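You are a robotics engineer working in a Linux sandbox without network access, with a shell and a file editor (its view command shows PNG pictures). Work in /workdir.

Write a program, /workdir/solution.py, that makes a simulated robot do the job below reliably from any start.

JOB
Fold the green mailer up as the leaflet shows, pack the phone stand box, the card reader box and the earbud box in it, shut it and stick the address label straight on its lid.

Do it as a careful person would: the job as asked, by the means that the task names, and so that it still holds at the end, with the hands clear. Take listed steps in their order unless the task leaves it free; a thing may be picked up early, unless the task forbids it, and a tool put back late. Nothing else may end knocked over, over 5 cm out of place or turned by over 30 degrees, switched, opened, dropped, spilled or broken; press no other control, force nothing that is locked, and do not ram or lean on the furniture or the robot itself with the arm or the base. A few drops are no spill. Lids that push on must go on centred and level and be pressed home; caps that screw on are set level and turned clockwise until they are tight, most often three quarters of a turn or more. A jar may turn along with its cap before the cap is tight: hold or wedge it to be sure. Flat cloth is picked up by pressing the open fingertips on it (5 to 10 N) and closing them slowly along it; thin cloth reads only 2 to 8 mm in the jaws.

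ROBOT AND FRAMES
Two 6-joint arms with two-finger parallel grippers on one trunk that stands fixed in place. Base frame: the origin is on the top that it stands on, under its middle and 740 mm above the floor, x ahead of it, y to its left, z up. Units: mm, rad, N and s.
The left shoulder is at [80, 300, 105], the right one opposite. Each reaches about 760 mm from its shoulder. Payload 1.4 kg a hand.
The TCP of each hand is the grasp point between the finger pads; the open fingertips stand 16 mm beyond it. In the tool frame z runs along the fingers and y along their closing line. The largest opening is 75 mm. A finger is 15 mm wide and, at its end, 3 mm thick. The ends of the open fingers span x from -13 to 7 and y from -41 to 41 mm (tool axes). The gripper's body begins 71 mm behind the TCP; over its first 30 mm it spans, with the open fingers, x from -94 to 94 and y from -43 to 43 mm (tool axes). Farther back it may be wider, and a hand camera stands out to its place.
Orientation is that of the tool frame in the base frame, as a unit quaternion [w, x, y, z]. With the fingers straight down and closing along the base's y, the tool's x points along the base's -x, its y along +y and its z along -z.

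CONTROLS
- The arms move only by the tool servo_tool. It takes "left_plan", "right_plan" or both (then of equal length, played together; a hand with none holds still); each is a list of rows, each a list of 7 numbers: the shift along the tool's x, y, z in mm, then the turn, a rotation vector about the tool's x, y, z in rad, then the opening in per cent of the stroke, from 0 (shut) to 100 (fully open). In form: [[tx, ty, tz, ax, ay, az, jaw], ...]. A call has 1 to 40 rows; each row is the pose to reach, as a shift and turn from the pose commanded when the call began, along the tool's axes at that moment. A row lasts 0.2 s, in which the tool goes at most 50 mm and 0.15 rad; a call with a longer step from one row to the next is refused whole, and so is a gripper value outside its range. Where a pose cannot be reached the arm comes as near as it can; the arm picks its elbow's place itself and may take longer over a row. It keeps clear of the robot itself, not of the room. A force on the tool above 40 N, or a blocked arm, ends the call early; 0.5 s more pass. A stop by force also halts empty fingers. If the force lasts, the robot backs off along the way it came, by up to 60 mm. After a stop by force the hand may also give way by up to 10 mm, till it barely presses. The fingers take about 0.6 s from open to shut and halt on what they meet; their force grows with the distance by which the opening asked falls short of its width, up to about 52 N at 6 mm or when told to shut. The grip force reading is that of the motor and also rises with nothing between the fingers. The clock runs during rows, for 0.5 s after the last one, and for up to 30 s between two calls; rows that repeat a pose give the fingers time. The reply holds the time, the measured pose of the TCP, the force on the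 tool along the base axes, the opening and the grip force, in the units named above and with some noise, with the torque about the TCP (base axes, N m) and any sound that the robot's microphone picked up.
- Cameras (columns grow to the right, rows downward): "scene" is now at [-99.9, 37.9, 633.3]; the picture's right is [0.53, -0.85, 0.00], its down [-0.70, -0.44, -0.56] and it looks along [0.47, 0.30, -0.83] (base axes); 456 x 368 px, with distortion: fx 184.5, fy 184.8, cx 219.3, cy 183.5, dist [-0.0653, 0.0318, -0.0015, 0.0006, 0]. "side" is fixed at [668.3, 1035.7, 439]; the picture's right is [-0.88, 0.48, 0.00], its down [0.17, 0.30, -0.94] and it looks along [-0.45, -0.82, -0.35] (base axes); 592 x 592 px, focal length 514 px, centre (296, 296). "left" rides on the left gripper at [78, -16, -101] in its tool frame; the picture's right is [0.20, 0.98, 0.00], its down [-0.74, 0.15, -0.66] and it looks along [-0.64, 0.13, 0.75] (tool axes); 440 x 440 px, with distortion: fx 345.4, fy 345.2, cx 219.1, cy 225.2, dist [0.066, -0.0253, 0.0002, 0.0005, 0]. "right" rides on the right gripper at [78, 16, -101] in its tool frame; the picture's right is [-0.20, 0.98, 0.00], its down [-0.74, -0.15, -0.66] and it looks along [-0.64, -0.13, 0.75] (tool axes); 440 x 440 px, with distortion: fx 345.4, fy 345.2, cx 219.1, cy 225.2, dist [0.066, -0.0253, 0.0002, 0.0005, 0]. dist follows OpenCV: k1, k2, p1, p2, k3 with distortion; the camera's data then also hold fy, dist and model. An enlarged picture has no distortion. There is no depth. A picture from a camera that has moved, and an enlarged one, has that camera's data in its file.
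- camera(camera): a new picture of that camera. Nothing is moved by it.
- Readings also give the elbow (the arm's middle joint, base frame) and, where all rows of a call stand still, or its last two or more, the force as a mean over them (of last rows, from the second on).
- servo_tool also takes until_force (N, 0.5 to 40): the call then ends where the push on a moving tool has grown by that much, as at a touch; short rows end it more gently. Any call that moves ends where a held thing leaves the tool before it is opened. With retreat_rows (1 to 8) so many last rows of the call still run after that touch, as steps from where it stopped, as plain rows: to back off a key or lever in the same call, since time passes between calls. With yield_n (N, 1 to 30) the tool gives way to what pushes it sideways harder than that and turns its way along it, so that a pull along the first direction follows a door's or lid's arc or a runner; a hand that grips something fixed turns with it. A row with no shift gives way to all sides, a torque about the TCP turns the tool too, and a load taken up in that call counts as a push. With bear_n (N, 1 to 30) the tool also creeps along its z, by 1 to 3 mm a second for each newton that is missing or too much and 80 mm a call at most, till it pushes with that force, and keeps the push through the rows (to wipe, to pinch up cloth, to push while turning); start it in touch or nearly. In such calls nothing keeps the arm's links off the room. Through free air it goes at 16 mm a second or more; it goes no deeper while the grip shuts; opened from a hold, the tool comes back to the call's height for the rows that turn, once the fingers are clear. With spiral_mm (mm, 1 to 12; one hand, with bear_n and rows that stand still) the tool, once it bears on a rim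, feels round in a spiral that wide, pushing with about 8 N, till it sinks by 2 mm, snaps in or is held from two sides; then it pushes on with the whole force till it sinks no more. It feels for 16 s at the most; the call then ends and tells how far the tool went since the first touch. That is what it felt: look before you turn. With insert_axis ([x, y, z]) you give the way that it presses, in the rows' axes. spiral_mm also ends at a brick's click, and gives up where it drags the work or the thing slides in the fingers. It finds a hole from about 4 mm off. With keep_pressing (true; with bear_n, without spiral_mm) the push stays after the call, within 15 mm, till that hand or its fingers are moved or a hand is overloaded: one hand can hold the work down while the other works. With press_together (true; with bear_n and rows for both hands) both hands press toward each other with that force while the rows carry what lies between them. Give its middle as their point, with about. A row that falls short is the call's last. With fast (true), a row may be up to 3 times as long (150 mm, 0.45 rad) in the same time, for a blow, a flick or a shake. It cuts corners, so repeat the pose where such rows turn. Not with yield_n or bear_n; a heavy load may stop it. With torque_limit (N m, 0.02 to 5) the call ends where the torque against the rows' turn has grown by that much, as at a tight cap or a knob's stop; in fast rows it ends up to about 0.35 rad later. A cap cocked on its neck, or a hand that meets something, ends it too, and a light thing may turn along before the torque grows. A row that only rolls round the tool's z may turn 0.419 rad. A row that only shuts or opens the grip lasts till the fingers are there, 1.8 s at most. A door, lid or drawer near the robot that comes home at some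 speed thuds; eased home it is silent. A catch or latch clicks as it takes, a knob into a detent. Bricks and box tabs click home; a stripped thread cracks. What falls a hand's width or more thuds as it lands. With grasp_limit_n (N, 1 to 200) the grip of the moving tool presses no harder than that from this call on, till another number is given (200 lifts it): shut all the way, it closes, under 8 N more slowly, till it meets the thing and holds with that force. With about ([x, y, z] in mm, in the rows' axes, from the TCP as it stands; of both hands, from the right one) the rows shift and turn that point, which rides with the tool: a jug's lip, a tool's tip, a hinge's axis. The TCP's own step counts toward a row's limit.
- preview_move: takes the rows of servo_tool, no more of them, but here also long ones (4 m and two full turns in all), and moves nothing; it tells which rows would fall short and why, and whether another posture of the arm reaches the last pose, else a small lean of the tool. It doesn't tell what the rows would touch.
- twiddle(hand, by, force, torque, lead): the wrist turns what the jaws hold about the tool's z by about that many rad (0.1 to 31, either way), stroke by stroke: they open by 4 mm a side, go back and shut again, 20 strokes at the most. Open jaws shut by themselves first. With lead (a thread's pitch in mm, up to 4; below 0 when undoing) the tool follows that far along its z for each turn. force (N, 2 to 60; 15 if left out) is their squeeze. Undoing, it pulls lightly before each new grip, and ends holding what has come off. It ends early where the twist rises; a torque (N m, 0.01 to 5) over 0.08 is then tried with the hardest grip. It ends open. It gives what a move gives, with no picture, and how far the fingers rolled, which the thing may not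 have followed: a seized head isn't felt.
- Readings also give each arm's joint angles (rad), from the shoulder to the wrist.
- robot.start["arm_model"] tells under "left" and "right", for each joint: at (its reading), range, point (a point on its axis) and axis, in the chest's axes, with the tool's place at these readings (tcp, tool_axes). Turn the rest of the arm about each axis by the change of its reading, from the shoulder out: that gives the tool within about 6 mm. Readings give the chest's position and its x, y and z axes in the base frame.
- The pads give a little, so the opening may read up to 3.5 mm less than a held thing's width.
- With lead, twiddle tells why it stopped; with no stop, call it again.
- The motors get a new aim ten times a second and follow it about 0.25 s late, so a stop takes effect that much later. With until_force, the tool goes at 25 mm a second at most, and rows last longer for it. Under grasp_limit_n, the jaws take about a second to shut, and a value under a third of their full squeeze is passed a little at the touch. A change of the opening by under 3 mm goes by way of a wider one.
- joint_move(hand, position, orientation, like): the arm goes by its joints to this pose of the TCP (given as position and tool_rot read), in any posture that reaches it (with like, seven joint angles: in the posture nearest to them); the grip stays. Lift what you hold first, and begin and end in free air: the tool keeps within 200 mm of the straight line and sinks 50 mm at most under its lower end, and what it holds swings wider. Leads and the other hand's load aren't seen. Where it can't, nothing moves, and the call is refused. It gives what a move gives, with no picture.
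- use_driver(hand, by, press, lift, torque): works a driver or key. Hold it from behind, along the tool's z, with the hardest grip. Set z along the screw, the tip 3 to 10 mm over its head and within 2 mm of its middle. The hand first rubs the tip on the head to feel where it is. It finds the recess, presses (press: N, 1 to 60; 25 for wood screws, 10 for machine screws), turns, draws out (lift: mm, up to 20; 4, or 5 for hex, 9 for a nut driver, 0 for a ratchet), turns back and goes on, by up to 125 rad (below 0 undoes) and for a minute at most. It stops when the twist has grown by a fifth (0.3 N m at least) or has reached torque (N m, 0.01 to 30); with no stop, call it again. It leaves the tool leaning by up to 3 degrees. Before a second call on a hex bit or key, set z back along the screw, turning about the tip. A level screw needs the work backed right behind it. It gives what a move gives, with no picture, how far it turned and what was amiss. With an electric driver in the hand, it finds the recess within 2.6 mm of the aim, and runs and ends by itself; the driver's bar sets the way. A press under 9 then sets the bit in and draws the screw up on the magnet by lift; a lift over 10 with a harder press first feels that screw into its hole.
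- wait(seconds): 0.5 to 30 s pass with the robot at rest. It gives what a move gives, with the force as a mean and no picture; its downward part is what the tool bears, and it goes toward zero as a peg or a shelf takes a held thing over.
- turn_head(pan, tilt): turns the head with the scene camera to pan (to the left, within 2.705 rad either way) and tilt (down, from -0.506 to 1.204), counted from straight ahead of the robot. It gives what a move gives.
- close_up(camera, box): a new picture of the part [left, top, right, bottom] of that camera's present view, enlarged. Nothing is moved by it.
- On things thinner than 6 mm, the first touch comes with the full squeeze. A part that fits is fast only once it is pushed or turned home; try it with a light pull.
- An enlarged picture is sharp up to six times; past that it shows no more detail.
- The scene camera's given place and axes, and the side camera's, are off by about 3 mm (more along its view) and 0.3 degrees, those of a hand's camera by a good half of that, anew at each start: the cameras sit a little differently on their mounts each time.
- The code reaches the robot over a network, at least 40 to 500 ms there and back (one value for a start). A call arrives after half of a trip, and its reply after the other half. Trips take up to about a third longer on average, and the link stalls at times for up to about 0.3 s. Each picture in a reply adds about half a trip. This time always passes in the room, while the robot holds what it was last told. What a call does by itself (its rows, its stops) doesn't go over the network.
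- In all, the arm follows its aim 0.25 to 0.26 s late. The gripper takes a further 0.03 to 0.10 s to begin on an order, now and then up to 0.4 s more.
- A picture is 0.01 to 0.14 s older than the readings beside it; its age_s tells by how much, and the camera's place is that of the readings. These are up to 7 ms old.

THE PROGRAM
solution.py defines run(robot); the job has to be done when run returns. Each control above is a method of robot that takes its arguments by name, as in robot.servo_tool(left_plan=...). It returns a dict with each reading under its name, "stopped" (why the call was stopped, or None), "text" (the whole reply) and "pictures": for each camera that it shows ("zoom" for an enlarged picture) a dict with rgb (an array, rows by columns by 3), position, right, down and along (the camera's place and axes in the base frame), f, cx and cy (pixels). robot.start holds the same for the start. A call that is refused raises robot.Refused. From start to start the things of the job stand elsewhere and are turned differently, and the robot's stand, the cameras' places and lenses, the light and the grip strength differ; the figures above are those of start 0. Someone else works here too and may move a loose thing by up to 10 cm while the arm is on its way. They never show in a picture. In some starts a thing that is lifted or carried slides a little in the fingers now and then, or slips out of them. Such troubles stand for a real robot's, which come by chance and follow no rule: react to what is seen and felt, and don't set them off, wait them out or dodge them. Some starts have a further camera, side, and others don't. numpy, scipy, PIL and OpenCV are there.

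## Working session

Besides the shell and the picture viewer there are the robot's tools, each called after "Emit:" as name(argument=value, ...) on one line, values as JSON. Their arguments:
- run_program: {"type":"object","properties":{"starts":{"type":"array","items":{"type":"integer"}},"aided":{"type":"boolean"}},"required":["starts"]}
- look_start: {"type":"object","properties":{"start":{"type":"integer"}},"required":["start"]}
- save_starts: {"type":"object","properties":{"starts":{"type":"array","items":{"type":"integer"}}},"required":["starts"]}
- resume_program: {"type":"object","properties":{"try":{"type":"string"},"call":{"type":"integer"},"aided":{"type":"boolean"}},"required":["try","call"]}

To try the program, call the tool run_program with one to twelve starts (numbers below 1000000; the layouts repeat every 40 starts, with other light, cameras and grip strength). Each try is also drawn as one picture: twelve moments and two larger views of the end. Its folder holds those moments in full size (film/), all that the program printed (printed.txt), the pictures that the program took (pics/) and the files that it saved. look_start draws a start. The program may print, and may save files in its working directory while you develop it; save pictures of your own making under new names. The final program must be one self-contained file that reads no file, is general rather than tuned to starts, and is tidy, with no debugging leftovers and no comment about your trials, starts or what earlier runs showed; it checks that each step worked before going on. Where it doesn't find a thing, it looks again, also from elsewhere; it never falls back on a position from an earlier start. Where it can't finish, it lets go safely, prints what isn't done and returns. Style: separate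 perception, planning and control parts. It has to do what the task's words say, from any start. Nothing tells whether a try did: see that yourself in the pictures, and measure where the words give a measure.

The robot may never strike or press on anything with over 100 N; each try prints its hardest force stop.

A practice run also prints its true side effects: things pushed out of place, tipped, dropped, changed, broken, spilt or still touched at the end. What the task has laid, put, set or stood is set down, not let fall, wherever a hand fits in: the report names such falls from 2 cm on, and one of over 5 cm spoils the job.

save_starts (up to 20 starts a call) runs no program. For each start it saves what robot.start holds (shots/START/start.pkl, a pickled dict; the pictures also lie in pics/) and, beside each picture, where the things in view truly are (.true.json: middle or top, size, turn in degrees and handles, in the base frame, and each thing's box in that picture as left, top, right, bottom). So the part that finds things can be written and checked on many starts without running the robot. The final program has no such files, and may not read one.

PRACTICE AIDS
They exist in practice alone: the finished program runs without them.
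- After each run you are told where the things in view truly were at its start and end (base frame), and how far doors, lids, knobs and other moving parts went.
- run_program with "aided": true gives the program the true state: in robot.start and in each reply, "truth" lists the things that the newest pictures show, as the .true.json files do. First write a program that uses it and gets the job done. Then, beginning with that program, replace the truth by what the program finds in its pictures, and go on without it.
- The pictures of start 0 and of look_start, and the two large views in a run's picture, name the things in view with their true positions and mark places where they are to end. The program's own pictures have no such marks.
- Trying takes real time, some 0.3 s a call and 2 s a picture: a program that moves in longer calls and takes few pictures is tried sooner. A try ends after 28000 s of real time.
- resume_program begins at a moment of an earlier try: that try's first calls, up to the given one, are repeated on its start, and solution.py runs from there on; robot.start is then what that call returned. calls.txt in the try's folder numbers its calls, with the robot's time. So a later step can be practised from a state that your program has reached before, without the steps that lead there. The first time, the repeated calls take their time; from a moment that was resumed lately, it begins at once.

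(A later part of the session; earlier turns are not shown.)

```bash
cd /workdir; cat dev/p3_ctl.py dev/x.py dev/e.py dev/b.sh dev/tw.py dev/dbg.py
```

```text
# ----------------------------------------------------------------------------
# Control
# ----------------------------------------------------------------------------

LAG = np.array([0.7, 3.0, 1.5, 10, 9.5, 8]) * 1e-3  # by how much friction keeps each turning joint behind its aim


class Trouble(Exception):
    """A step did not work."""


def read_pose(reply, hand):
    w, x, y, z = reply[hand + "_tool_rot"]
    return pose(Rotation.from_quat([x, y, z, w]).as_matrix(), reply[hand + "_position"])


def placed(R, point, spot=(0, 0, TIP)):
    """The tool pose with axes R that puts a spot of the tool (its tip unless told) at a point."""
    return pose(R, np.asarray(point, float) - R @ np.asarray(spot, float))


class Arm:
    """What is known of one arm: its readings, and the aim that it was last given."""

    def __init__(self, hand, start):
        self.hand = hand
        self.kin = Kinematics(start["arm_model"][hand], np.array(start["chest position"]))
        self.heading = np.zeros(6)
        self.q = self.kin.rest.copy()
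        self.read(start)
        self.aim_here()
        self.jaw = min(self.opening, FULL)
        self.mount = inv(self.read_pose) @ View(start["pictures"][hand]).pose

    def read(self, reply):
        q = np.array(reply[self.hand + "_joint angles"])[JOINTS]
        self.heading = np.clip(self.heading + (q - self.q) / 0.004, -1, 1)
        self.q, self.read_pose = q, read_pose(reply, self.hand)
        self.opening = reply[self.hand + "_gripper_width"]
        self.grip = reply[self.hand + "_finger_force"]
        self.force = np.array(reply[self.hand + "_force"])

    def aim_here(self):
        self.q_aim, self.sent = self.q.copy(), self.read_pose
        self.trim, self.drive = np.zeros(6), np.zeros(6)

    @property
    def pose(self):
        """Where the tool truly is."""
        return self.kin.true_pose(self.q, self.heading)

    @property
    def aim(self):
        return self.kin.true_pose(self.q_aim)

    @property
    def tip(self):
        return apply(self.pose, (0, 0, TIP))


class Arms:
    """Moves both arms along paths of true tool poses."""

    def __init__(self, robot):
        self.robot = robot
        self.arm = {hand: Arm(hand, robot.start) for hand in HANDS}
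        self.reply = robot.start

    def __getitem__(self, hand):
        return self.arm[hand]

    def take(self, reply):
        self.reply = reply
        if "left_position" in reply:
            for arm in self.arm.values():
                arm.read(reply)
        return reply

    def move(self, paths, step=30.0, turn=0.12, hold=0, **options):
        """Runs paths {hand: [pose | opening | (pose, opening), ...]} side by side, in straight pieces.

        Returns None, or why the move ended early."""
        stations = {}
        for hand, path in paths.items():
            arm = self.arm[hand]
            arm.trim *= 0.5
            stations[hand] = [(arm.aim, arm.jaw)]
            for item in path if isinstance(path, list) else [path]:
                T, jaw = stations[hand][-1]
                stations[hand].append(item if isinstance(item, tuple) else (T, item) if np.isscalar(item) else (item, jaw))
        legs = max(len(s) for s in stations.values())
        rows = {hand: [] for hand in paths}
        for i in range(1, legs):
            ends = {hand: (s[min(i, len(s)) - 1], s[min(i, len(s) - 1)]) for hand, s in stations.items()}
            gaps = [gap(a[0], b[0]) for a, b in ends.values()]
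            count = max(1, *(int(np.ceil(max(d / step, a / turn) - 1e-3)) for d, a in gaps))
            for hand, (a, b) in ends.items():
                arm = self.arm[hand]
                for t in np.arange(1, count + 1) / count:
                    q = arm.kin.inverse(blend(a[0], b[0], t))
                    rows[hand].append((q, a[1] + (b[1] - a[1]) * t))
        return self.play({hand: r + r[-1:] * hold for hand, r in rows.items()}, **options)

    def play(self, rows, **options):
        """Runs rows {hand: [(joint readings, opening), ...]} of equal length."""
        rows = self.within_limits(rows)
        for first in range(0, len(next(iter(rows.values()))), 40):
            plans, last = {}, {}
            for hand, all_rows in rows.items():
                arm, plans[hand + "_plan"] = self.arm[hand], []
                for q, jaw in all_rows[first:first + 40]:
                    arm.drive = np.clip(arm.drive + (q - arm.q_aim) / 0.003, -1, 1)
                    arm.q_aim, arm.jaw = q, jaw
                    T = arm.kin.forward(np.clip(q + arm.trim + LAG * arm.drive, arm.kin.low, arm.kin.high))
                    D = inv(arm.sent) @ T
                    plans[hand + "_plan"].append([*map(float, D[:3, 3]), *map(float, rotvec(D[:3, :3])),
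                                                  float(np.clip(100 * jaw / FULL, 0, 100))])
                    last[hand] = T
            reply = self.take(self.robot.servo_tool(**plans, **options))
            short = [line for line in reply["text"].splitlines() if "out of reach" in line or "short by" in line]
            for hand in rows:
                arm = self.arm[hand]
                arm.sent = last[hand]
                if reply["stopped"] or any(line.startswith(hand) for line in short):
                    arm.aim_here()
            if reply["stopped"] or short:
                return reply["stopped"] or short[0]
        return None

    def within_limits(self, rows):
        """The same rows, with more put in wherever a step would be too long."""
        def fill(a, b):
            gaps = [gap(self.arm[hand].kin.forward(a[hand][0]), self.arm[hand].kin.forward(b[hand][0])) for hand in rows]
            share = max(*(max(d / 38, angle / 0.105) for d, angle in gaps), *(np.abs(a[h][0] - b[h][0]).max() / 0.2 for h in rows))
            if share <= 1:
                return [b]
            count = int(np.ceil(share))
            parts = [{h: tuple(u + (v - u) * i / count for u, v in zip(a[h], b[h])) for h in rows} for i in range(count + 1)]
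            return [row for pair in zip(parts, parts[1:]) for row in fill(*pair)]

        done = [{hand: (self.arm[hand].q_aim, self.arm[hand].jaw) for hand in rows}]
        for row in zip(*rows.values()):
            done += fill(done[-1], dict(zip(rows, row)))
        return {hand: [row[hand] for row in done[1:]] for hand in rows}

    def glide(self, goals, jaws=None):
        """Moves in free air with the joints turning evenly, to readings {hand: q}."""
        rows = {hand: [(q, (jaws or {}).get(hand, self.arm[hand].jaw))] for hand, q in goals.items()}
        return self.play(rows)

    def settle(self, hands, tries=3, tolerance=0.8):
        """Trims the aims in free air until the tools stand where they are wanted."""
        for _ in range(tries):
            off = [hand for hand in hands if np.linalg.norm(self.arm[hand].tip - apply(self.arm[hand].aim, (0, 0, TIP))) > tolerance]
            if not off:
                break
            for hand in off:
                arm = self.arm[hand]
                arm.trim = np.clip(arm.trim + 0.7 * (arm.q_aim - arm.q), -0.03, 0.03)
            self.play({hand: [(self.arm[hand].q_aim, self.arm[hand].jaw)] * 2 for hand in off})

# ---- dev experiment helper (aided)
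class X(Arms):
    def __init__(s,robot,cal=None,start=None):
        if 'left' not in (robot.start.get('pictures') or {}):
            st=pickle.load(open('/workdir/shots/%d/start.pkl'%start,'rb')); r0=robot.start; robot.start=st
            Arms.__init__(s,robot); robot.start=r0; s.tr={}; s.last=[]
            s.take(robot.wait(seconds=0.5)); s.side=View(st['pictures']['side'])
            for a in s.arm.values(): a.aim_here(); a.jaw=min(75,a.opening)
        else:
            s.tr={}; Arms.__init__(s,robot); s.take(robot.start); s.side=View(robot.start['pictures']['side'])
        s.n=0
        if cal:
            for h in HANDS: s[h].kin.errors=np.array(cal[h])
    def take(s,r):
        Arms.take(s,r); s.truth=r.get('truth') or []
        for t in s.truth: s.tr[t['name'].replace('green mailer ','')]=t
        s.last=[t['name'].replace('green mailer ','') for t in s.truth]
        return r
    def M(s): return true_place(s.truth)
    def go(s,left=None,right=None,v=30,w=0.12,**kw):
        why=s.move({h:p for h,p in (('left',left),('right',right)) if p is not None},step=v,turn=w,**kw)
        if why: print('STOP',why[:150])
        return why
    def snap(s,P,half=100,cam='side',tag='',save=True):
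        c=s.side if cam=='side' else View(s.rb_cam(cam)); uv=c.project(np.array(P,float)); k=c.f[0]*half/apply(inv(c.pose),P)[2]
        r=s.take(s.robot.close_up(camera=cam,box=[int(uv[0]-k),int(uv[1]-k),int(uv[0]+k),int(uv[1]+k)]))
        if save: s.save(r['pictures']['zoom'],tag)
        return r['pictures']['zoom']
    def rb_cam(s,cam): return s.take(s.robot.camera(camera=cam))['pictures'][cam]
    def cam(s,cam,tag=''):
        p=s.rb_cam(cam); s.save(p,tag); return p
    def save(s,p,tag):
        s.n+=1; cv2.imwrite('s%02d_%s.png'%(s.n,tag),(255*(p['rgb'][:,:,::-1]/255.)**0.7).astype(np.uint8))
    def ang(s):
        return ' '.join('%s=%.0f'%(''.join(w[0] for w in k.split()) if ' ' in k else k,t['now']) for k,t in s.tr.items() if 'now' in t and abs(t['now'])>0.6 and k in s.last)
    def st(s,tag,h=None,loc=(0,0,TIP)):
        m=s.tr['green mailer']; o=str(tag)
        if h: o+=' %s F%s w%.1f g%.0f'%(np.round(apply(inv(s.M())@s[h].pose,loc),1),np.round(s[h].force),s[h].opening,s[h].grip)
        print(o,'M%s y%d t%d'%([int(x) for x in m['centre']],m['yaw'],m['tilt']),s.ang())
def run(robot):
    c=X(robot,CAL23,23); c.snap([330,90,20],70,save=False); M=c.M(); Xa,Ya,Za=M[:3,:3].T
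    p=lambda *a: apply(M,a)
    R=axes(-Za-0.6*Xa+0.6*Ya,x=-Xa+Za); e=(7,0,16)
    fw=lambda: c.tr['front wall']['now']
    def at(a,r=50,y=-25):
        a=np.radians(a); return placed(R,p(61.5+r*np.cos(a)+1.5*np.sin(a),y,1.5+r*np.sin(a)-1.5*np.cos(a)),e)
    c.go(right=[at(x) for x in np.linspace(65,112,6)],v=12); c.take(robot.wait(seconds=15)); print(fw())
    c.go(right=[at(x) for x in np.linspace(112,40,6)]+[at(40,85),at(70,100)],v=15); print('rest',fw())
    M=c.M(); Xa,Ya,Za=M[:3,:3].T
    R2=axes(-Za+0.35*Xa+0.4*Ya,x=Xa)
    def ins(a,r=48,y=-55):
        a=np.radians(a); return placed(R2,p(61.5+r*np.cos(a)-2*np.sin(a),y,1.5+r*np.sin(a)+2*np.cos(a)),(3,0,16))
    c.go(right=[ins(85,95),ins(85)])
    L=[]
    for a in (38,18,0):
        c.go(right=[ins(x) for x in np.linspace(85,a,6)],v=12); a0=fw(); c.take(robot.wait(seconds=12)); a1=fw()
        c.go(right=[ins(x) for x in np.linspace(a,85,6)],v=12); print('pushed',a0,a1,'rest',fw())
    # stiffness data from the holder
    A=c['left']; T0=A.aim
    for d in [(0,0,0),(8,0,-2),(-8,0,-2),(0,8,-2),(0,-8,-2),(0,0,-5),(0,0,6),(0,0,10)]:
        c.go(left=shift(d)@T0,v=5,hold=1); L.append((A.kin.solve(A.sent)[0],A.q.copy(),A.force.copy(),np.array(c.reply['left_moment'])))
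    pickle.dump(L,open('stiff.pkl','wb'))
cd /workdir; (cat dev/p0_geom.py dev/p1_see.py dev/p2_arm.py dev/p4_plan.py dev/p5_moves.py dev/p3_ctl.py dev/dbg.py dev/x.py; echo "CAL23=$(cat dev/cal23.json)"; cat dev/e.py) > solution.py; python3 -m py_compile solution.py
# python3 dev/tw.py START [k=v ...] : runs solution.py on the twin
import sys; sys.path.insert(0,'/workdir/dev')
from twin import *
kw={a.split('=')[0]:eval(a.split('=',1)[1]) for a in sys.argv[2:]}; filming=kw.pop('film',None)
t0=time.time(); r=Twin(int(sys.argv[1]),**kw); r.filming=filming; os.makedirs('/tmp/tw',exist_ok=True); os.chdir('/tmp/tw')
g={'__name__':'solution'}; exec(compile(open('/workdir/solution.py').read(),'solution.py','exec'),g); g['CAL23']={h:list(r.kin[h].errors) for h in HANDS}; g['TW']=r
try: g['run'](r)
finally:
    print('sim %.0fs real %.0fs calls %d peak %.0fN hits %s'%(r.d.time,time.time()-t0,r.calls,r.peak,r.hits))
    if r.film: r.save()
import pickle, json, glob, time
np.set_printoptions(precision=2, suppress=True, linewidth=200)
def draw(view,camera,poses,k=1):
    im=(255*(view.rgb[:,:,::-1]/255.)**0.7).astype(np.uint8).copy()
    if k!=1: im=cv2.resize(im,None,fx=k,fy=k,interpolation=cv2.INTER_CUBIC)
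    for n,T in poses.items():
        z=CARD if apply(inv(T),camera[:3,3])[2]>1.5 else 0
        for a,b in PANELS[n].cuts:
            P=np.linspace([*a,z],[*b,z],max(2,int(np.linalg.norm(a-b)/2))); P=apply(T,P)
            hid=hidden_by_card(poses,camera[:3,3],P,np.array([n]*len(P)))
            for (u,v),hd in zip((view.project(P,camera)+0.5)*k-0.5,hid):
                if not hd and 0<=u<im.shape[1]-1 and 0<=v<im.shape[0]-1: im[int(round(v)),int(round(u))]=(0,0,255)
    return im
def true_place(truth):
    T={t['name'].replace('green mailer ',''):t for t in truth}; m=T['green mailer']
    ref={'front wall':(HALF_X,0),'back wall':(-HALF_X,0),'left outer wall':(0,-HALF_Y),'right outer wall':(0,HALF_Y)}
    A=[(0,0)];B=[m['centre'][:2]]
    for k,v in ref.items():
        if k in T: A.append(v);B.append(T[k]['pivot'][:2])
    y0=np.radians(m['yaw']-90); A=np.array(A,float);B=np.array(B,float)
    if len(A)>2:
        a=A-A.mean(0);b=B-B.mean(0); y=np.arctan2((a[:,0]*b[:,1]-a[:,1]*b[:,0]).sum(),(a*b).sum()); y0+=np.clip(wrap(y-y0),-.009,.009)
    R=rot(EZ*y0); t=B.mean(0)-R[:2,:2]@A.mean(0); return pose(R,[*t,0])
def montage(ims,cols,f='/workdir/m.png'):
    H=max(i.shape[0] for i in ims); W=max(i.shape[1] for i in ims)
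    out=np.zeros((H*((len(ims)+cols-1)//cols),W*min(cols,len(ims)),3),np.uint8)
    for i,im in enumerate(ims): out[i//cols*H:i//cols*H+im.shape[0],i%cols*W:i%cols*W+im.shape[1]]=im
    cv2.imwrite(f,out)
```

```bash
cd /workdir; cat dev/twin.py; cat dev/p1_see.py
```

```text
"""Local MuJoCo stand-in for the robot (dev only)."""
import mujoco, os, sys
for _f in ('p0_geom','p1_see','p2_arm','dbg'): exec(open(f'/workdir/dev/{_f}.py').read())
from scipy.spatial import ConvexHull
PAR=dict(mu_f=1.0,mu_c=0.45,mu_t=0.4,k=1.7,y0=17,f=5,h0=.85,h1=.55,tau=7,noslip=0,dt=0.002,kp=[300,450,450,35,30,20],lag=[.7,3,1.5,10,9.5,8])
TN={'front':'front wall','back':'back wall','lid':'lid','tuck':'tuck flap'}
for t,s in (('+','right'),('-','left')):
    for a,b in (('front ear','front ear'),('back ear','back ear'),('outer','outer wall'),('top','wall top'),('inner','inner wall'),('wing','lid wing')): TN[a+t]=s+' '+b
ITEMS={'phone stand box':((100,45,17),(200,45,45),.12),'card reader box':((70,40,17),(215,190,50),.06),'earbud box':((55,55,20),(120,70,170),.06)}
def things(s):
    T={}
    for f in glob.glob(f'/workdir/shots/{s%40}/pics/*.true.json'):
        for t in json.load(open(f))['things']: T[t['name'].replace('green mailer ','')]=t
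    return T
def mailer(T):
    m=T['green mailer']; y=np.radians(m['yaw']); c=np.array(m['centre'][:2]); best=None
    for k in range(4):
        M=flat_pose(*c,y+k*np.pi/2); e=0
        for n,p in PANELS.items():
            if n in TN and TN[n] in T: e+=np.linalg.norm(apply(M,[*p.outline.mean(0),0])[:2]-T[TN[n]]['centre'][:2])
        if 'inside' in T: e+=np.linalg.norm(apply(M,[-4,0,0])[:2]-T['inside']['top'][:2])
        if best is None or e<best[0]: best=e,M
    return best[1]
def S(v): return ' '.join('%.6g'%x for x in np.ravel(v))
def Q(R): x,y,z,w=Rotation.from_matrix(R).as_quat(); return [w,x,y,z]
class Refused(Exception): pass
class Twin:
    Refused=Refused
    def __init__(s,start,errors=True,angles=None,place=None,aided=True,items=True,**par):
        s.P=P={**PAR,**par}; s.aided=aided; s.rng=rng=np.random.default_rng(start); s.number=start
        s.st=st=pickle.load(open(f'/workdir/shots/{start%40}/start.pkl','rb')); T=things(start)
        s.kin={h:Kinematics(st['arm_model'][h],np.array(st['chest position'])) for h in HANDS}
        for h in HANDS:
            if errors: s.kin[h].errors=rng.normal(0,1,30)*Kinematics.SPREAD*0.7; s.kin[h].errors[12:24]=0
        s.mount={h:inv(s._rp(st,h))@View(st['pictures'][h]).pose for h in HANDS}
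        meshes=[]; s.colour={}
        def mesh(pts): meshes.append(f'<mesh name="m{len(meshes)}" vertex="{S(np.array(pts)/1000)}"/>'); return f'type="mesh" mesh="m{len(meshes)-1}"'
        def cap(a,b,r,t='capsule'): return f'type="{t}" fromto="{S(np.r_[a,b]/1000)}" size="{r/1000}"'
        body=''; act=''; eq=''
        for hi,h in enumerate(HANDS):
            K=s.kin[h]; F,pl,tu=K.chain(np.zeros(6)); tp=lambda p:apply(F,p); ct=f'contype="{2<<hi}" conaffinity="{1|8|(4>>hi)}"'; g=lambda n,x,c='.25 .25 .26':f'<geom name="{h} {n}" {x} {ct} mass="0" rgba="{c} 1" friction="{P["mu_f"]}" priority="1"/>'
            G=['',g('upper',cap(pl[1]+EZ*50,pl[2],33),'.8 .8 .8'),g('fore',cap(pl[2]-EX*60+EZ*30,pl[3],30),'.8 .8 .8')+g('elbow',cap(pl[2]-EY*15,pl[2]+EY*15,40)),
               g('wrist',cap(pl[3],pl[4]-EX*60,22))+g('motor',cap(pl[4]-EX*38,pl[4]-EX*100,31,'cylinder')),g('j6',cap(tp((-44,0,-185)),tp((-44,0,-130)),31,'cylinder')),
               g('body',cap(tp((-44,0,-130)),tp((-44,0,-75)),31,'cylinder'))+g('rail',mesh([tp((x,y,z)) for x in(-96,7) for y in(-43,43) for z in(-75,-60)]))+g('lump',mesh([tp((x,y,z)) for x in(-97,-70) for y in(-20,20) for z in(-98,-73)]))
               +g('camera',mesh(apply(F@s.mount[h],[(x,y,z) for x in(-13,13) for y in(-13,13) for z in(-22,-2)])))+g('rod',cap(tp((-20,0,-110)),apply(F@s.mount[h],(0,0,-14)),4))]
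            com=[pl[0],(pl[1]+pl[2])/2,(pl[2]+pl[3])/2,pl[4],pl[4],tp((-38,0,-90))]; b=''
            for j in range(6):
                kp=P['kp'][j]; b+=f'<body name="{h}{j}" gravcomp="1"><inertial pos="{S(com[j]/1000)}" mass="{[.3,1.2,1,.45,.35,.6][j]}" diaginertia=".001 .001 .001"/><joint name="{h}{j}" pos="{S(pl[j]/1000)}" axis="{S(tu[j])}" armature="{.03 if j<3 else .004}" damping="{kp*.05}" frictionloss="{kp*P["lag"][j]/1000}" solreffriction="0.005 1" solimpfriction=".99 .99 .001"/>'+G[j]
                act+=f'<position name="{h}{j}" joint="{h}{j}" kp="{kp}"/>'
            for sd in(1,-1):
                fp=finger_points(0,sd); b+=f'<body name="{h}f{sd}" gravcomp="1"><inertial pos="{S(tp((0,0,-30))/1000)}" mass=".05" diaginertia="1e-4 1e-4 1e-4"/><joint name="{h}f{sd}" type="slide" axis="{S(F[:3,1]*sd)}" range="0 .0375" armature=".3" damping="60" solreflimit=".004 1" solimplimit=".99 .999 .001"/>'
                b+=''.join(g(f'finger{sd}_{i}',mesh(tp(fp[i:i+2].reshape(-1,3)))) for i in range(len(fp)-1))+'</body>'
            b+=f'<site name="{h}" pos="{S(F[:3,3]/1000)}" quat="{S(Q(F[:3,:3]))}"/>'+'</body>'*6; body+=b
            eq+=f'<joint joint1="{h}f1" joint2="{h}f-1" solref=".004 1" solimp=".99 .999 .001"/>'
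            act+=f'<position name="{h}g" joint="{h}f1" kp="35000" forcerange="-104 104"/>'
        M=mailer(T) if place is None else place
        def panel(n):
            p=PANELS[n]; o=p.outline.copy()
            if p.parent:
                nrm=np.cross(p.axis,EZ)[:2]; d=(o-p.pivot[:2])@nrm; o=o+np.outer(np.where(np.abs(d)<.1,1.5,0),nrm)
            if n.startswith('inner'): o=o[np.abs(o[:,1])<241]; o[:,1]=np.clip(o[:,1],-239.4,239.4)
            if n=='floor': o=o*[60/61.5,101.5/103]
            if n.startswith('outer'): o[:,1]=np.clip(o[:,1],-167,167)
            area=abs(cv2.contourArea(p.outline.astype(np.float32)))
            x=f'<body name="{n}"'+(f' pos="{S(M[:3,3]/1000)}" quat="{S(Q(M[:3,:3]))}"><freejoint name="floor"/>' if not p.parent else f'><joint name="{n}" pos="{S(p.pivot/1000)}" axis="{S(p.axis)}" armature="2e-5" damping=".002" range="-1.2 {1.65 if n[:-1] in("top","inner") else 3.1}"/>')
            x+=f'<geom name="{n}" {mesh([(*v,z) for v in o for z in(0,3)])} mass="{area*5e-7}" contype="1" conaffinity="9" friction="{P["mu_c"]}" rgba=".3 .5 .36 1"/>'
            if n=='floor': x+=''.join(f'<site name="slot{t}" pos="0 {sd*.0965} .0015"/>' for t,sd in(('+',1),('-',-1)))
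            return x+''.join(panel(c) for c in PANELS if PANELS[c].parent==n)+'</body>'
        body+=panel('floor')
        for t,sd in(('+',1),('-',-1)): eq+=f'<joint name="latch{t}" joint1="inner{t}" joint2="top{t}" polycoef="3.1416 -1 0 0 0" active="false" solref=".004 1" solimp=".99 .999 .001"/>'
        s.loose=[]
        for n,(sz,col,m) in {**ITEMS,'label feeder':((120,118,75),(50,55,62),1.0)}.items():
            if n not in T or (not items and n in ITEMS): continue
            t=T[n]; s.loose.append(n); body+=f'<body name="{n}" pos="{t["centre"][0]/1000} {t["centre"][1]/1000} {sz[2]/2000}" quat="{S(Q(rot(EZ*np.radians(t["yaw"]))))}"><freejoint name="{n}"/><geom name="{n}" type="box" size="{S(np.array(sz)/2000)}" mass="{m}" contype="1" conaffinity="9" friction=".5" rgba="{S(np.array(col)/255)} 1"/></body>'
        xml=f'''<mujoco><compiler angle="radian" autolimits="true"/><option timestep="{P['dt']}" integrator="implicitfast" cone="elliptic" impratio="10" noslip_iterations="{P['noslip']}"/>
<default><geom solref=".004 1" solimp=".98 .998 .001"/></default><asset>{''.join(meshes)}</asset><worldbody><geom name="table" type="plane" size="2 2 1" contype="8" conaffinity="7" friction="{P['mu_t']}" rgba=".5 .45 .33 1"/>{body}</worldbody><equality>{eq}</equality><actuator>{act}</actuator></mujoco>'''
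        s.m=m=mujoco.MjModel.from_xml_string(xml); s.d=d=mujoco.MjData(m)
        s.qi={h:[m.joint(f'{h}{j}').qposadr[0] for j in range(6)] for h in HANDS}; s.ai={h:[m.actuator(f'{h}{j}').id for j in range(6)] for h in HANDS}
        s.cn=[n for n in PANELS if n!='floor']; s.ci=np.array([m.joint(n).qposadr[0] for n in s.cn]); s.cj=np.array([m.joint(n).id for n in s.cn])
        s.clen=np.array([np.linalg.norm(PANELS[n].outline[0]-PANELS[n].outline[-1]) for n in s.cn])/1000
        m.jnt_stiffness[s.cj]=P['k']*s.clen; s.cd=m.jnt_dofadr[s.cj]; m.dof_frictionloss[s.cd]=P['k']*s.clen*np.radians(P['f']); m.dof_solref[s.cd]=[.004,1]; m.dof_solimp[s.cd,:2]=.9999; s.plastic=np.zeros(len(s.cn))
        for n,a in (angles or {}).items(): i=s.cn.index(n); d.qpos[s.ci[i]]=s.plastic[i]=np.radians(a)
        s.cmd={}; s.goal={}; s.jaw={h:75. for h in HANDS}; s.jnow=dict(s.jaw); s.limit={h:200 for h in HANDS}; s.head=list(st['head pan, tilt'])
        for h in HANDS:
            K=s.kin[h]; q=K.rest; d.qpos[s.qi[h]]=d.ctrl[s.ai[h]]=q+K.departure(q); s.cmd[h]=K.forward(q)
            for sd in(1,-1): d.joint(f'{h}f{sd}').qpos=.0375
        s.scene_err=pose(rot(rng.normal(0,.004,3)),rng.normal(0,2.5,3)) if errors else np.eye(4)
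        s.faces=None; s.film=[]; s.hits={}; s.calls=0; s.peak=0; s.sound=[]; s.filming=None; s.run(0.2)
        s.start={**s.reply(),'arm_model':st['arm_model'],'pictures':{c:s.picture(c) for c in('scene','left','right')}}; s.start['pictures']['side']=st['pictures']['side']
    def _rp(s,r,h): w,x,y,z=r[h+'_tool_rot']; return pose(Rotation.from_quat([x,y,z,w]).as_matrix(),r[h+'_position'])
    def qread(s,h): K=s.kin[h]; q=s.d.qpos[s.qi[h]]; return q-K.departure(q-K.errors[:6])
    def tool(s,h): return pose(s.d.site(h).xmat.reshape(3,3),s.d.site(h).xpos*1000)
    def body(s,n): return pose(s.d.body(n).xmat.reshape(3,3),s.d.body(n).xpos*1000)
    def angles(s): return dict(zip(s.cn,np.degrees(s.d.qpos[s.ci])))
    def contacts(s):
        f=np.zeros(6)
        for i,c in enumerate(s.d.contact):
            mujoco.mj_contactForce(s.m,s.d,i,f)
            if f[0]>.05: yield s.m.geom(c.geom1).name,s.m.geom(c.geom2).name,c.frame.reshape(3,3).T@f[:3],c.pos*1000
    def force(s,h): return sum([f*(b.startswith(h)-a.startswith(h)) for a,b,f,_ in s.contacts()],np.zeros(3))
    def touching(s):
        o={}
        for a,b,f,_ in s.contacts():
            k=(a.split('_')[0],b.split('_')[0])
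            if k[0]!='table' or k[1].startswith(HANDS): o[k]=o.get(k,0)+f
        return ', '.join('%s|%s %.1f'%(*k,np.linalg.norm(f)) for k,f in o.items() if np.linalg.norm(f)>.2)
    def run(s,t,to=None):
        m,d,P=s.m,s.d,s.P; n=max(1,round(t/.02)); frm={h:d.ctrl[s.ai[h]].copy() for h in HANDS}
        for i in range(n):
            for h in HANDS:
                if to and h in to: d.ctrl[s.ai[h]]=frm[h]+(to[h]-frm[h])*(i+1)/n
                w=2000*d.joint(h+'f1').qpos[0]; s.jnow[h]=np.clip(s.jnow[h]+np.clip((s.jaw[h] or -6)-s.jnow[h],-2.5,2.5),w-7,w+7); a=m.actuator(h+'g'); d.ctrl[a.id]=s.jnow[h]/2000; a.forcerange[0]=-2*min(52,s.limit[h])
            a=d.qpos[s.ci]; r=s.plastic; sg=np.sign(a-r); y=np.radians(P['y0']); x=a*sg-y; r=r*sg
            r=np.maximum(r,np.where(x>0,x/(1+P['h0']),x)); r+=np.maximum(np.where(x>0,x/(1+P['h1']),x)-r,0)*.02/P['tau']; s.plastic=np.where(sg==0,s.plastic,r*sg); m.qpos_spring[s.ci]=s.plastic
            for t_ in'+-':
                k=m.equality('latch'+t_).id
                if not d.eq_active[k]:
                    p=apply(inv(s.body('floor'))@s.body('inner'+t_),(0,240*(1 if t_=='+' else -1),1.5))
                    if abs(p[1])>95 and p[2]<4 and d.joint('top'+t_).qpos[0]>1: d.eq_active[k]=1; s.sound.append('click')
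            mujoco.mj_step(m,d,round(.02/P['dt']))
        for a,b,f,_ in s.contacts():
            k=(a.split('_')[0],b.split('_')[0])
            if (a.startswith(HANDS) and 'finger' not in a) or (b.startswith(HANDS) and 'finger' not in b) or (a.startswith(HANDS) and b.startswith(HANDS) and a[0]!=b[0]): s.hits[k]=max(s.hits.get(k,0),round(float(np.linalg.norm(f)),1))
    def state(s): return s.d.qpos.copy(),s.plastic.copy(),s.d.ctrl.copy(),dict(s.cmd),dict(s.jaw),s.d.eq_active.copy()
    def load(s,x): s.d.qpos[:],s.plastic,s.d.ctrl[:],s.cmd,s.jaw,s.d.eq_active[:]=x; s.jnow=dict(s.jaw); s.run(.2); s.start.update(s.reply())
    def servo_tool(s,left_plan=None,right_plan=None,until_force=None,grasp_limit_n=None,fast=False):
        plans={h:np.array(p,float) for h,p in zip(HANDS,(left_plan,right_plan)) if p is not None}; s.calls+=1; s.run(.1); T0={h:s.cmd[h] for h in plans}; n=len(next(iter(plans.values())))
        Ts={h:[T0[h]]+[T0[h]@pose(rot(r[3:6]),r[:3]) for r in p] for h,p in plans.items()}; k=3 if fast else 1
        for h,p in plans.items():
            if len(p)!=n or not 1<=n<=40 or p[:,6].min()<0 or p[:,6].max()>100 or any(gap(a,b)[0]>50*k or gap(a,b)[1]>.15*k for a,b in zip(Ts[h],Ts[h][1:])): raise Refused('bad rows')
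            if grasp_limit_n: s.limit[h]=grasp_limit_n
        stopped=None; f0={h:s.force(h) for h in plans}; text=''
        for i in range(n):
            to={}
            for h,p in plans.items():
                K=s.kin[h]; q=np.clip(K.solve(Ts[h][i+1])[0],K.low,K.high); to[h]=q+K.departure(q); s.cmd[h]=Ts[h][i+1]; s.jaw[h]=p[i,6]*.75
                if gap(K.forward(q),s.cmd[h])[0]>5: s.cmd[h]=K.forward(q); text=f'{h} hand out of reach'
            s.run(.2 if not until_force else max(.2,max(gap(Ts[h][i],Ts[h][i+1])[0] for h in plans)/25),to)
            for h in plans:
                f=s.force(h); s.peak=max(s.peak,np.linalg.norm(f))
                if np.linalg.norm(f)>40 or (until_force and np.linalg.norm(f-f0[h])>until_force): stopped=f'stopped in row {i+1} ({h} hand): force {np.linalg.norm(f):.0f} N'
            if stopped:
                for h in plans: s.d.ctrl[s.ai[h]]=s.d.qpos[s.qi[h]]; s.cmd[h]=s.kin[h].forward(s.qread(h))
                break
        s.run(.5); return s.reply(stopped,text)
    def wait(s,seconds): s.run(min(seconds,5)); return s.reply()
    def turn_head(s,pan,tilt): s.head=[pan,tilt]; return s.reply()
    def camera(s,camera): s.run(.1); return {**s.reply(),'pictures':{camera:s.picture(camera)}}
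    def close_up(s,camera,box): s.run(.1); return {**s.reply(),'pictures':{'zoom':s.picture(camera,box)}}
    def truth(s):
        M=s.body('floor'); o=[dict(name='green mailer',centre=list(apply(M,(0,0,1.5))),yaw=np.degrees(yaw_of(M))+90,tilt=np.degrees(np.arccos(min(1,M[2,2]))))]
        o+=[dict(name='green mailer '+TN[n],now=a,pivot=list(apply(s.body(n),PANELS[n].pivot))) for n,a in s.angles().items()]
        return o+[dict(name=n,centre=list(s.body(n)[:3,3]),yaw=np.degrees(yaw_of(s.body(n)))) for n in s.loose]
    def reply(s,stopped=None,text=''):
        r={'stopped':stopped,'text':text+''.join('\nheard: '+x for x in s.sound),'time_s':s.d.time,'chest position':s.st['chest position'],'head pan, tilt':s.head,'pictures':{}}; s.sound=[]
        for h in HANDS:
            q=s.qread(h); T=s.kin[h].forward(q); r.update({h+'_position':list(T[:3,3]),h+'_tool_rot':Q(T[:3,:3]),h+'_force':list(s.force(h)+s.rng.normal(0,2,3)),h+'_gripper_width':2000*s.d.joint(h+'f1').qpos[0],h+'_finger_force':max(0,-s.d.actuator(h+'g').force[0]/2),h+'_joint angles':list(np.insert(q,2,0))})
        if s.aided: r['truth']=s.truth()
        if s.filming: s.shot(*s.filming)
        return r
    # ---- drawing
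    def _faces(s):
        s.faces=[]; m=s.m
        for g in range(1,m.ngeom):
            t,z=m.geom_type[g],m.geom_size[g]*1000; n=m.geom(g).name
            if n in PANELS: continue
            if t==7: i=m.geom_dataid[g]; V=m.mesh_vert[m.mesh_vertadr[i]:m.mesh_vertadr[i]+m.mesh_vertnum[i]]*1000.
            elif t==6: V=np.array([(a,b,c) for a in(-1,1) for b in(-1,1) for c in(-1,1)])*z
            else: V=np.array([(z[0]*np.cos(a),z[0]*np.sin(a),c*(z[1]+(z[0]*.6 if t==3 else 0))) for a in np.arange(8)*np.pi/4 for c in(-1,1)])
            H=ConvexHull(V); F=[]
            for e in np.unique(np.round(H.equations,3),axis=0):
                W=V[np.abs(V@e[:3]+e[3])<.2]
                if len(W)<3: continue
                c=W.mean(0); u=unit(W[0]-c); F.append((W[np.argsort(np.arctan2((W-c)@np.cross(e[:3],u),(W-c)@u))],e[:3],m.geom_rgba[g,:3]*255))
            s.faces.append((g,n,F))
        for n,p in PANELS.items():
            o=p.outline; col=np.array([78,128,92.]); F=[(np.c_[o,np.full(len(o),z)],EZ*(1 if z else -1),col) for z in(0,3)]; sg=np.sign(cv2.contourArea(o.astype(np.float32),True))
            for a,b in zip(o,np.roll(o,-1,0)): F.append((np.array([(*a,0),(*b,0),(*b,3),(*a,3)]),unit([(b-a)[1]*sg,(a-b)[0]*sg,0]),np.array([120,100,70.]) if any((a==c[0]).all() and (b==c[1]).all() for c in p.cuts) else col))
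            if n=='floor': F+=[(np.c_[sl,np.full(4,3.05)],EZ,np.array([50,40,30.])) for sl in SLOTS]
            s.faces.append((None,n,F))
    def render(s,C,f,c,size):
        if s.faces is None: s._faces()
        W,H=size; im=np.empty((H,W,3),np.uint8); im[:]=(135,120,88); iz=np.zeros((H,W),np.float32); B=inv(C)
        for g,n,F in s.faces:
            T=B@(s.body(n) if g is None else pose(s.d.geom_xmat[g].reshape(3,3),s.d.geom_xpos[g]*1000))
            for V,nr,col in F:
                N=T[:3,:3]@nr; P=apply(T,V); dd=N@P[0]
                if dd>-1e-3 or P[:,2].max()<8: continue
                if P[:,2].min()<8:
                    o=[]
                    for a,b in zip(P,np.roll(P,-1,0)):
                        if a[2]>=8: o.append(a)
                        if (a[2]>=8)!=(b[2]>=8): o.append(a+(b-a)*(8-a[2])/(b[2]-a[2]))
                    P=np.array(o)
                uv=P[:,:2]/P[:,2:]*f+c; lo=np.maximum(np.floor(uv.min(0)),0).astype(int); hi=np.minimum(np.ceil(uv.max(0))+1,size).astype(int)
                if (hi<=lo).any(): continue
                k=np.zeros((hi-lo)[::-1],np.uint8); cv2.fillPoly(k,[np.clip((uv-lo)*16,-3e5,3e5).astype(np.int32)],1,shift=4)
                z=((N[0]*(np.arange(lo[0],hi[0])-c[0])/f)[None]+(N[1]*(np.arange(lo[1],hi[1])-c[1])/f+N[2])[:,None])/dd; z=np.minimum(z,1/P[:,2].min())
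                sl=np.s_[lo[1]:hi[1],lo[0]:hi[0]]; k=(k>0)&(z>iz[sl]); iz[sl][k]=z[k]; im[sl][k]=np.clip(col*(.72+.33*((C[:3,:3]@N)@[.3,.4,.86])),0,255)
        return im
    def picture(s,cam,box=None):
        p=s.st['pictures'][cam]
        if cam=='scene':
            pan,tilt=s.head; C=pose(rot(EZ*pan)@rot(EY*tilt)@np.array([[0,0,1],[-1,0,0],[0,-1,0.]]),np.array([-160,0,633.3-(tilt-.977)*64])+rot(EZ*pan)@EX*(71+(.977-tilt)*67)); true=C@s.scene_err
        elif cam=='side': true=C=View(p).pose
        else: e=s.kin[cam].errors; C=s.kin[cam].forward(s.qread(cam))@s.mount[cam]; true=s.tool(cam)@s.mount[cam]@pose(rot(e[27:]),e[24:27])
        f,c,size=p['f'],np.array([p['cx'],p['cy']]),np.array(p['rgb'].shape[1::-1])
        if box is not None: box=np.array(box,float); k=512/(box[2:]-box[:2]).max(); f,c,size=f*k,(c-box[:2])*k,np.round((box[2:]-box[:2])*k).astype(int)
        im=cv2.resize(s.render(true,2*f,2*c-.5,size*2),None,fx=.5,fy=.5,interpolation=cv2.INTER_AREA)
        return dict(rgb=im,position=C[:3,3],right=C[:3,0],down=C[:3,1],along=C[:3,2],f=f,cx=c[0],cy=c[1])
    def shot(s,az=30,el=35,half=200,at=(0,0,50),tag=''):
        M=s.body('floor'); M=flat_pose(*M[:2,3],yaw_of(M)); az,el=np.radians([az,el]); z=-M[:3,:3]@[np.cos(az)*np.cos(el),np.sin(az)*np.cos(el),np.sin(el)]
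        im=s.render(pose(axes(z,y=-EZ),apply(M,at)-z*1200),160*1200/half,np.array([160.,140]),np.array([320,280]))[:,:,::-1].copy(); cv2.putText(im,f'{s.calls} {tag}',(3,14),0,.45,(0,255,255),1); s.film.append(im)
    def save(s,cols=5,most=20): montage([s.film[i] for i in np.unique(np.linspace(0,len(s.film)-1,most).round().astype(int))],cols)


# ----------------------------------------------------------------------------
# Perception
# ----------------------------------------------------------------------------

class View:
    """A picture with its camera."""

    def __init__(self, picture, correction=np.eye(4)):
        self.rgb = picture["rgb"]
        R = np.column_stack([picture[k] for k in ("right", "down", "along")])
        self.pose = correction @ pose(Rotation.from_matrix(R).as_matrix(), picture["position"])
        self.f = np.array([picture["f"], picture.get("fy", picture["f"])])
        self.centre = np.array([picture["cx"], picture["cy"]]) - 0.5
        self.dist = np.array(picture.get("dist", [0.0] * 5), float)
        self.size = np.array(self.rgb.shape[1::-1])
        self._green = None
        self.blocked = np.zeros(self.rgb.shape[:2], np.uint8)

    def block(self, points, camera=None, margin=0):
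        """Marks what lies behind the convex body with these corners as not to be trusted."""
        uv = self.project(points.reshape(-1, 3), camera)
        hull = cv2.convexHull(np.clip(uv[uv[:, 0] > -1e4], -3000, 3000).astype(np.int32)) if (uv[:, 0] > -1e4).any() else None
        if hull is not None:
            cv2.fillConvexPoly(self.blocked, hull, 1)
            cv2.polylines(self.blocked, [hull], True, 1, 1 + 2 * margin)

    def block_own_hand(self, mount, opening):
        """The same for the gripper that carries this camera at `mount` in its tool frame."""
        for side in (1, -1):
            finger = finger_points(opening, side)
            for i in range(len(finger) - 1):
                self.block(finger[i:i + 2], mount, int(self.f[0] / 45))
        self.block(np.array([(x, y, z) for x in (-80, 10) for y in (-70, 70) for z in (-70, -90)]), mount, 4)

    @property
    def green(self):
        """How green each pixel is; about 0 for wood, grey and white, 0.2 for the card."""
        if self._green is None:
            r, g, b = cv2.split(cv2.GaussianBlur(self.rgb.astype(np.float32), (0, 0), 0.8))
            self._green = np.clip(np.minimum(g - r, 2.2 * (g - b)) / (r + g + b + 20), -0.02, 0.3)
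        return self._green

    def project(self, points, camera=None):
        """Pixels of points; far outside the picture for those behind the camera."""
        q = apply(inv(self.pose if camera is None else camera), points)
        depth = np.maximum(q[..., 2], 1.0)
        x, y = q[..., 0] / depth, q[..., 1] / depth
        k1, k2, p1, p2, _ = self.dist
        r = np.minimum(x * x + y * y, 2.5)
        gain = 1 + k1 * r + k2 * r * r
        uv = np.stack([x * gain + 2 * p1 * x * y + p2 * (r + 2 * x * x),
                       y * gain + p1 * (r + 2 * y * y) + 2 * p2 * x * y], -1) * self.f + self.centre
        return np.where(q[..., 2:] > 1, uv, -1e4)

    def shows(self, uv, margin=2):
        return ((uv >= margin) & (uv < self.size - 1 - margin)).all(-1)

    def sample(self, image, uv):
        uv = uv.astype(np.float32)
        return cv2.remap(image, uv[..., 0], uv[..., 1], cv2.INTER_LINEAR, borderMode=cv2.BORDER_REPLICATE)


def cut_samples(step=5.0):
    """Points along the blank's cut edges: panel names, flat places, outward normals."""
    names, places, normals = [], [], []
    for name, panel in PANELS.items():
        for a, b in panel.cuts:
            n = max(1, int(np.linalg.norm(b - a) / step))
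            normal = unit([a[1] - b[1], b[0] - a[0]])
            probe = ((a + b) / 2 + normal * 0.5)[None]
            if inside(panel.outline, probe)[0] and not any(inside(slot, probe)[0] for slot in SLOTS):
                normal = -normal
            for t in (np.arange(n) + 0.5) / n:
                names.append(name)
                places.append([*(a + (b - a) * t), 0])
                normals.append([*normal, 0])
    return np.array(names), np.array(places), np.array(normals)


CUT_PANEL, CUT_PLACE, CUT_NORMAL = cut_samples()


def hidden_by_card(poses, eye, points, owners):
    """Which points are hidden from the eye by a panel other than their own."""
    hidden = np.zeros(len(points), bool)
    for name, T in poses.items():
        back = inv(T)
        e, p = apply(back, eye) - EZ * CARD / 2, apply(back, points) - EZ * CARD / 2
        crossing = np.flatnonzero((e[2] * p[:, 2] < 0) & (np.abs(p[:, 2]) > 0.5) & (owners != name))
        if len(crossing):
            t = (e[2] / (e[2] - p[crossing, 2]))[:, None]
            hidden[crossing] |= inside(PANELS[name].outline, (e + t * (p[crossing] - e))[:, :2])
    return hidden


def place_samples(poses, names, flat):
    points = np.empty_like(flat)
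    for name in set(names):
        mine = names == name
        points[mine] = apply(poses[name], flat[mine])
    return points


def match_edges(view, camera, poses, reach):
    """Pairs the visible cut edges with green-to-other steps up to `reach` mm away in the picture.

    Gives the panel names, flat places, found pixels, pixel normals and mm per pixel of the matches,
    and the panel names of all the samples that were looked for."""
    eye, flat = camera[:3, 3], CUT_PLACE.copy()
    facing = np.empty(len(flat))
    for name, T in poses.items():
        mine = CUT_PANEL == name
        to_eye = apply(inv(T), eye) - flat[mine] - EZ * CARD / 2
        facing[mine] = to_eye[:, 2] / np.linalg.norm(to_eye, axis=1)
    flat[:, 2] = np.where(facing > 0, CARD, 0.0)
    points = place_samples(poses, CUT_PANEL, flat)
    uv = view.project(points, camera)
    keep = view.shows(uv, 4) & (np.abs(facing) > 0.12)
    keep[keep] = view.blocked[tuple(uv[keep, ::-1].astype(int).T)] == 0
    keep[keep] = ~hidden_by_card(poses, eye, points[keep], CUT_PANEL[keep])
    names, flat, uv, points = CUT_PANEL[keep], flat[keep], uv[keep], points[keep]
    if not len(names):
        return names, flat, uv, uv, np.zeros(0), names
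    along = view.project(place_samples(poses, names, flat + np.cross(CUT_NORMAL[keep], EZ)), camera) - uv
    outward = view.project(place_samples(poses, names, flat + CUT_NORMAL[keep]), camera) - uv
    normal = along[:, ::-1] * [1, -1] / np.linalg.norm(along, axis=1)[:, None]
    normal *= np.sign((normal * outward).sum(1))[:, None]
    scale = np.linalg.norm(points - eye, axis=1) / view.f[0]
    span = np.maximum(reach / scale, 3.0)
    steps = np.arange(-np.ceil(span.max()) - 3, np.ceil(span.max()) + 4)
    line = uv[:, None] + steps[None, :, None] * normal[:, None]
    green = view.sample(view.green, line)
    drop = green[:, :-2] - green[:, 2:]
    drop[(green[:, :-2] < 0.06) | ~view.shows(line[:, 1:-1], 1) | (view.sample(view.blocked, line[:, 1:-1]) > 0)] = 0
    offsets = steps[1:-1]
    score = drop * np.clip(1.3 - (offsets / span[:, None]) ** 2, 0, 1) * (np.abs(offsets) <= span[:, None])
    rows, best = np.arange(len(names)), np.clip(score.argmax(1), 1, len(offsets) - 2)
    a, b, c = (drop[rows, best + k] for k in (-1, 0, 1))
    offset = offsets[best] + np.clip(0.5 * (c - a) / np.maximum(2 * b - a - c, 1e-6), -1, 1)
    ok = score[rows, best] > 0.03
    return names[ok], flat[ok], (uv + offset[:, None] * normal)[ok], normal[ok], scale[ok], names


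def fit_edges(views, model, sigma, reaches=(14, 9, 6, 4, 2.5, 2)):
    """Robust fit of a few numbers x, of spread sigma about zero, to the cut edges in the views.

    model(x) gives the views' cameras and the panels' poses. Returns x, its covariance, and for each
    panel how many edge samples were (met, looked for)."""
    sigma = np.asarray(sigma, float)
    x = np.zeros(len(sigma))
    for reach in reaches:
        cameras, poses = model(x)
        matches = [match_edges(view, camera, poses, reach) for view, camera in zip(views, cameras)]

        def misses(x):
            cameras, poses = model(x)
            return np.concatenate([
                ((view.project(place_samples(poses, names, flat), camera) - uv) * normal).sum(1) * scale
                for view, camera, (names, flat, uv, normal, scale, _) in zip(views, cameras, matches)])

        start = misses(x)
        J = np.column_stack([(misses(x + d) - start) / 0.01 for d in np.diag(sigma) * 0.01])
        step = np.zeros(len(x))
        for width in (reach, reach / 2, reach / 4, reach / 4):
            weight = 1 / (1 + ((start + J @ step) / width) ** 2) ** 2 / 4
            H = J.T @ (J * weight[:, None]) + np.eye(len(x))
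            step = -np.linalg.solve(H, J.T @ (weight * start) + x / sigma)
        x = x + step * sigma
    met = np.concatenate([m[0] for m in matches])[np.abs(start + J @ step) < 1.0]
    sought = np.concatenate([m[5] for m in matches])
    return x, np.linalg.inv(H) * np.outer(sigma, sigma), {n: ((met == n).sum(), (sought == n).sum()) for n in PANELS}
```

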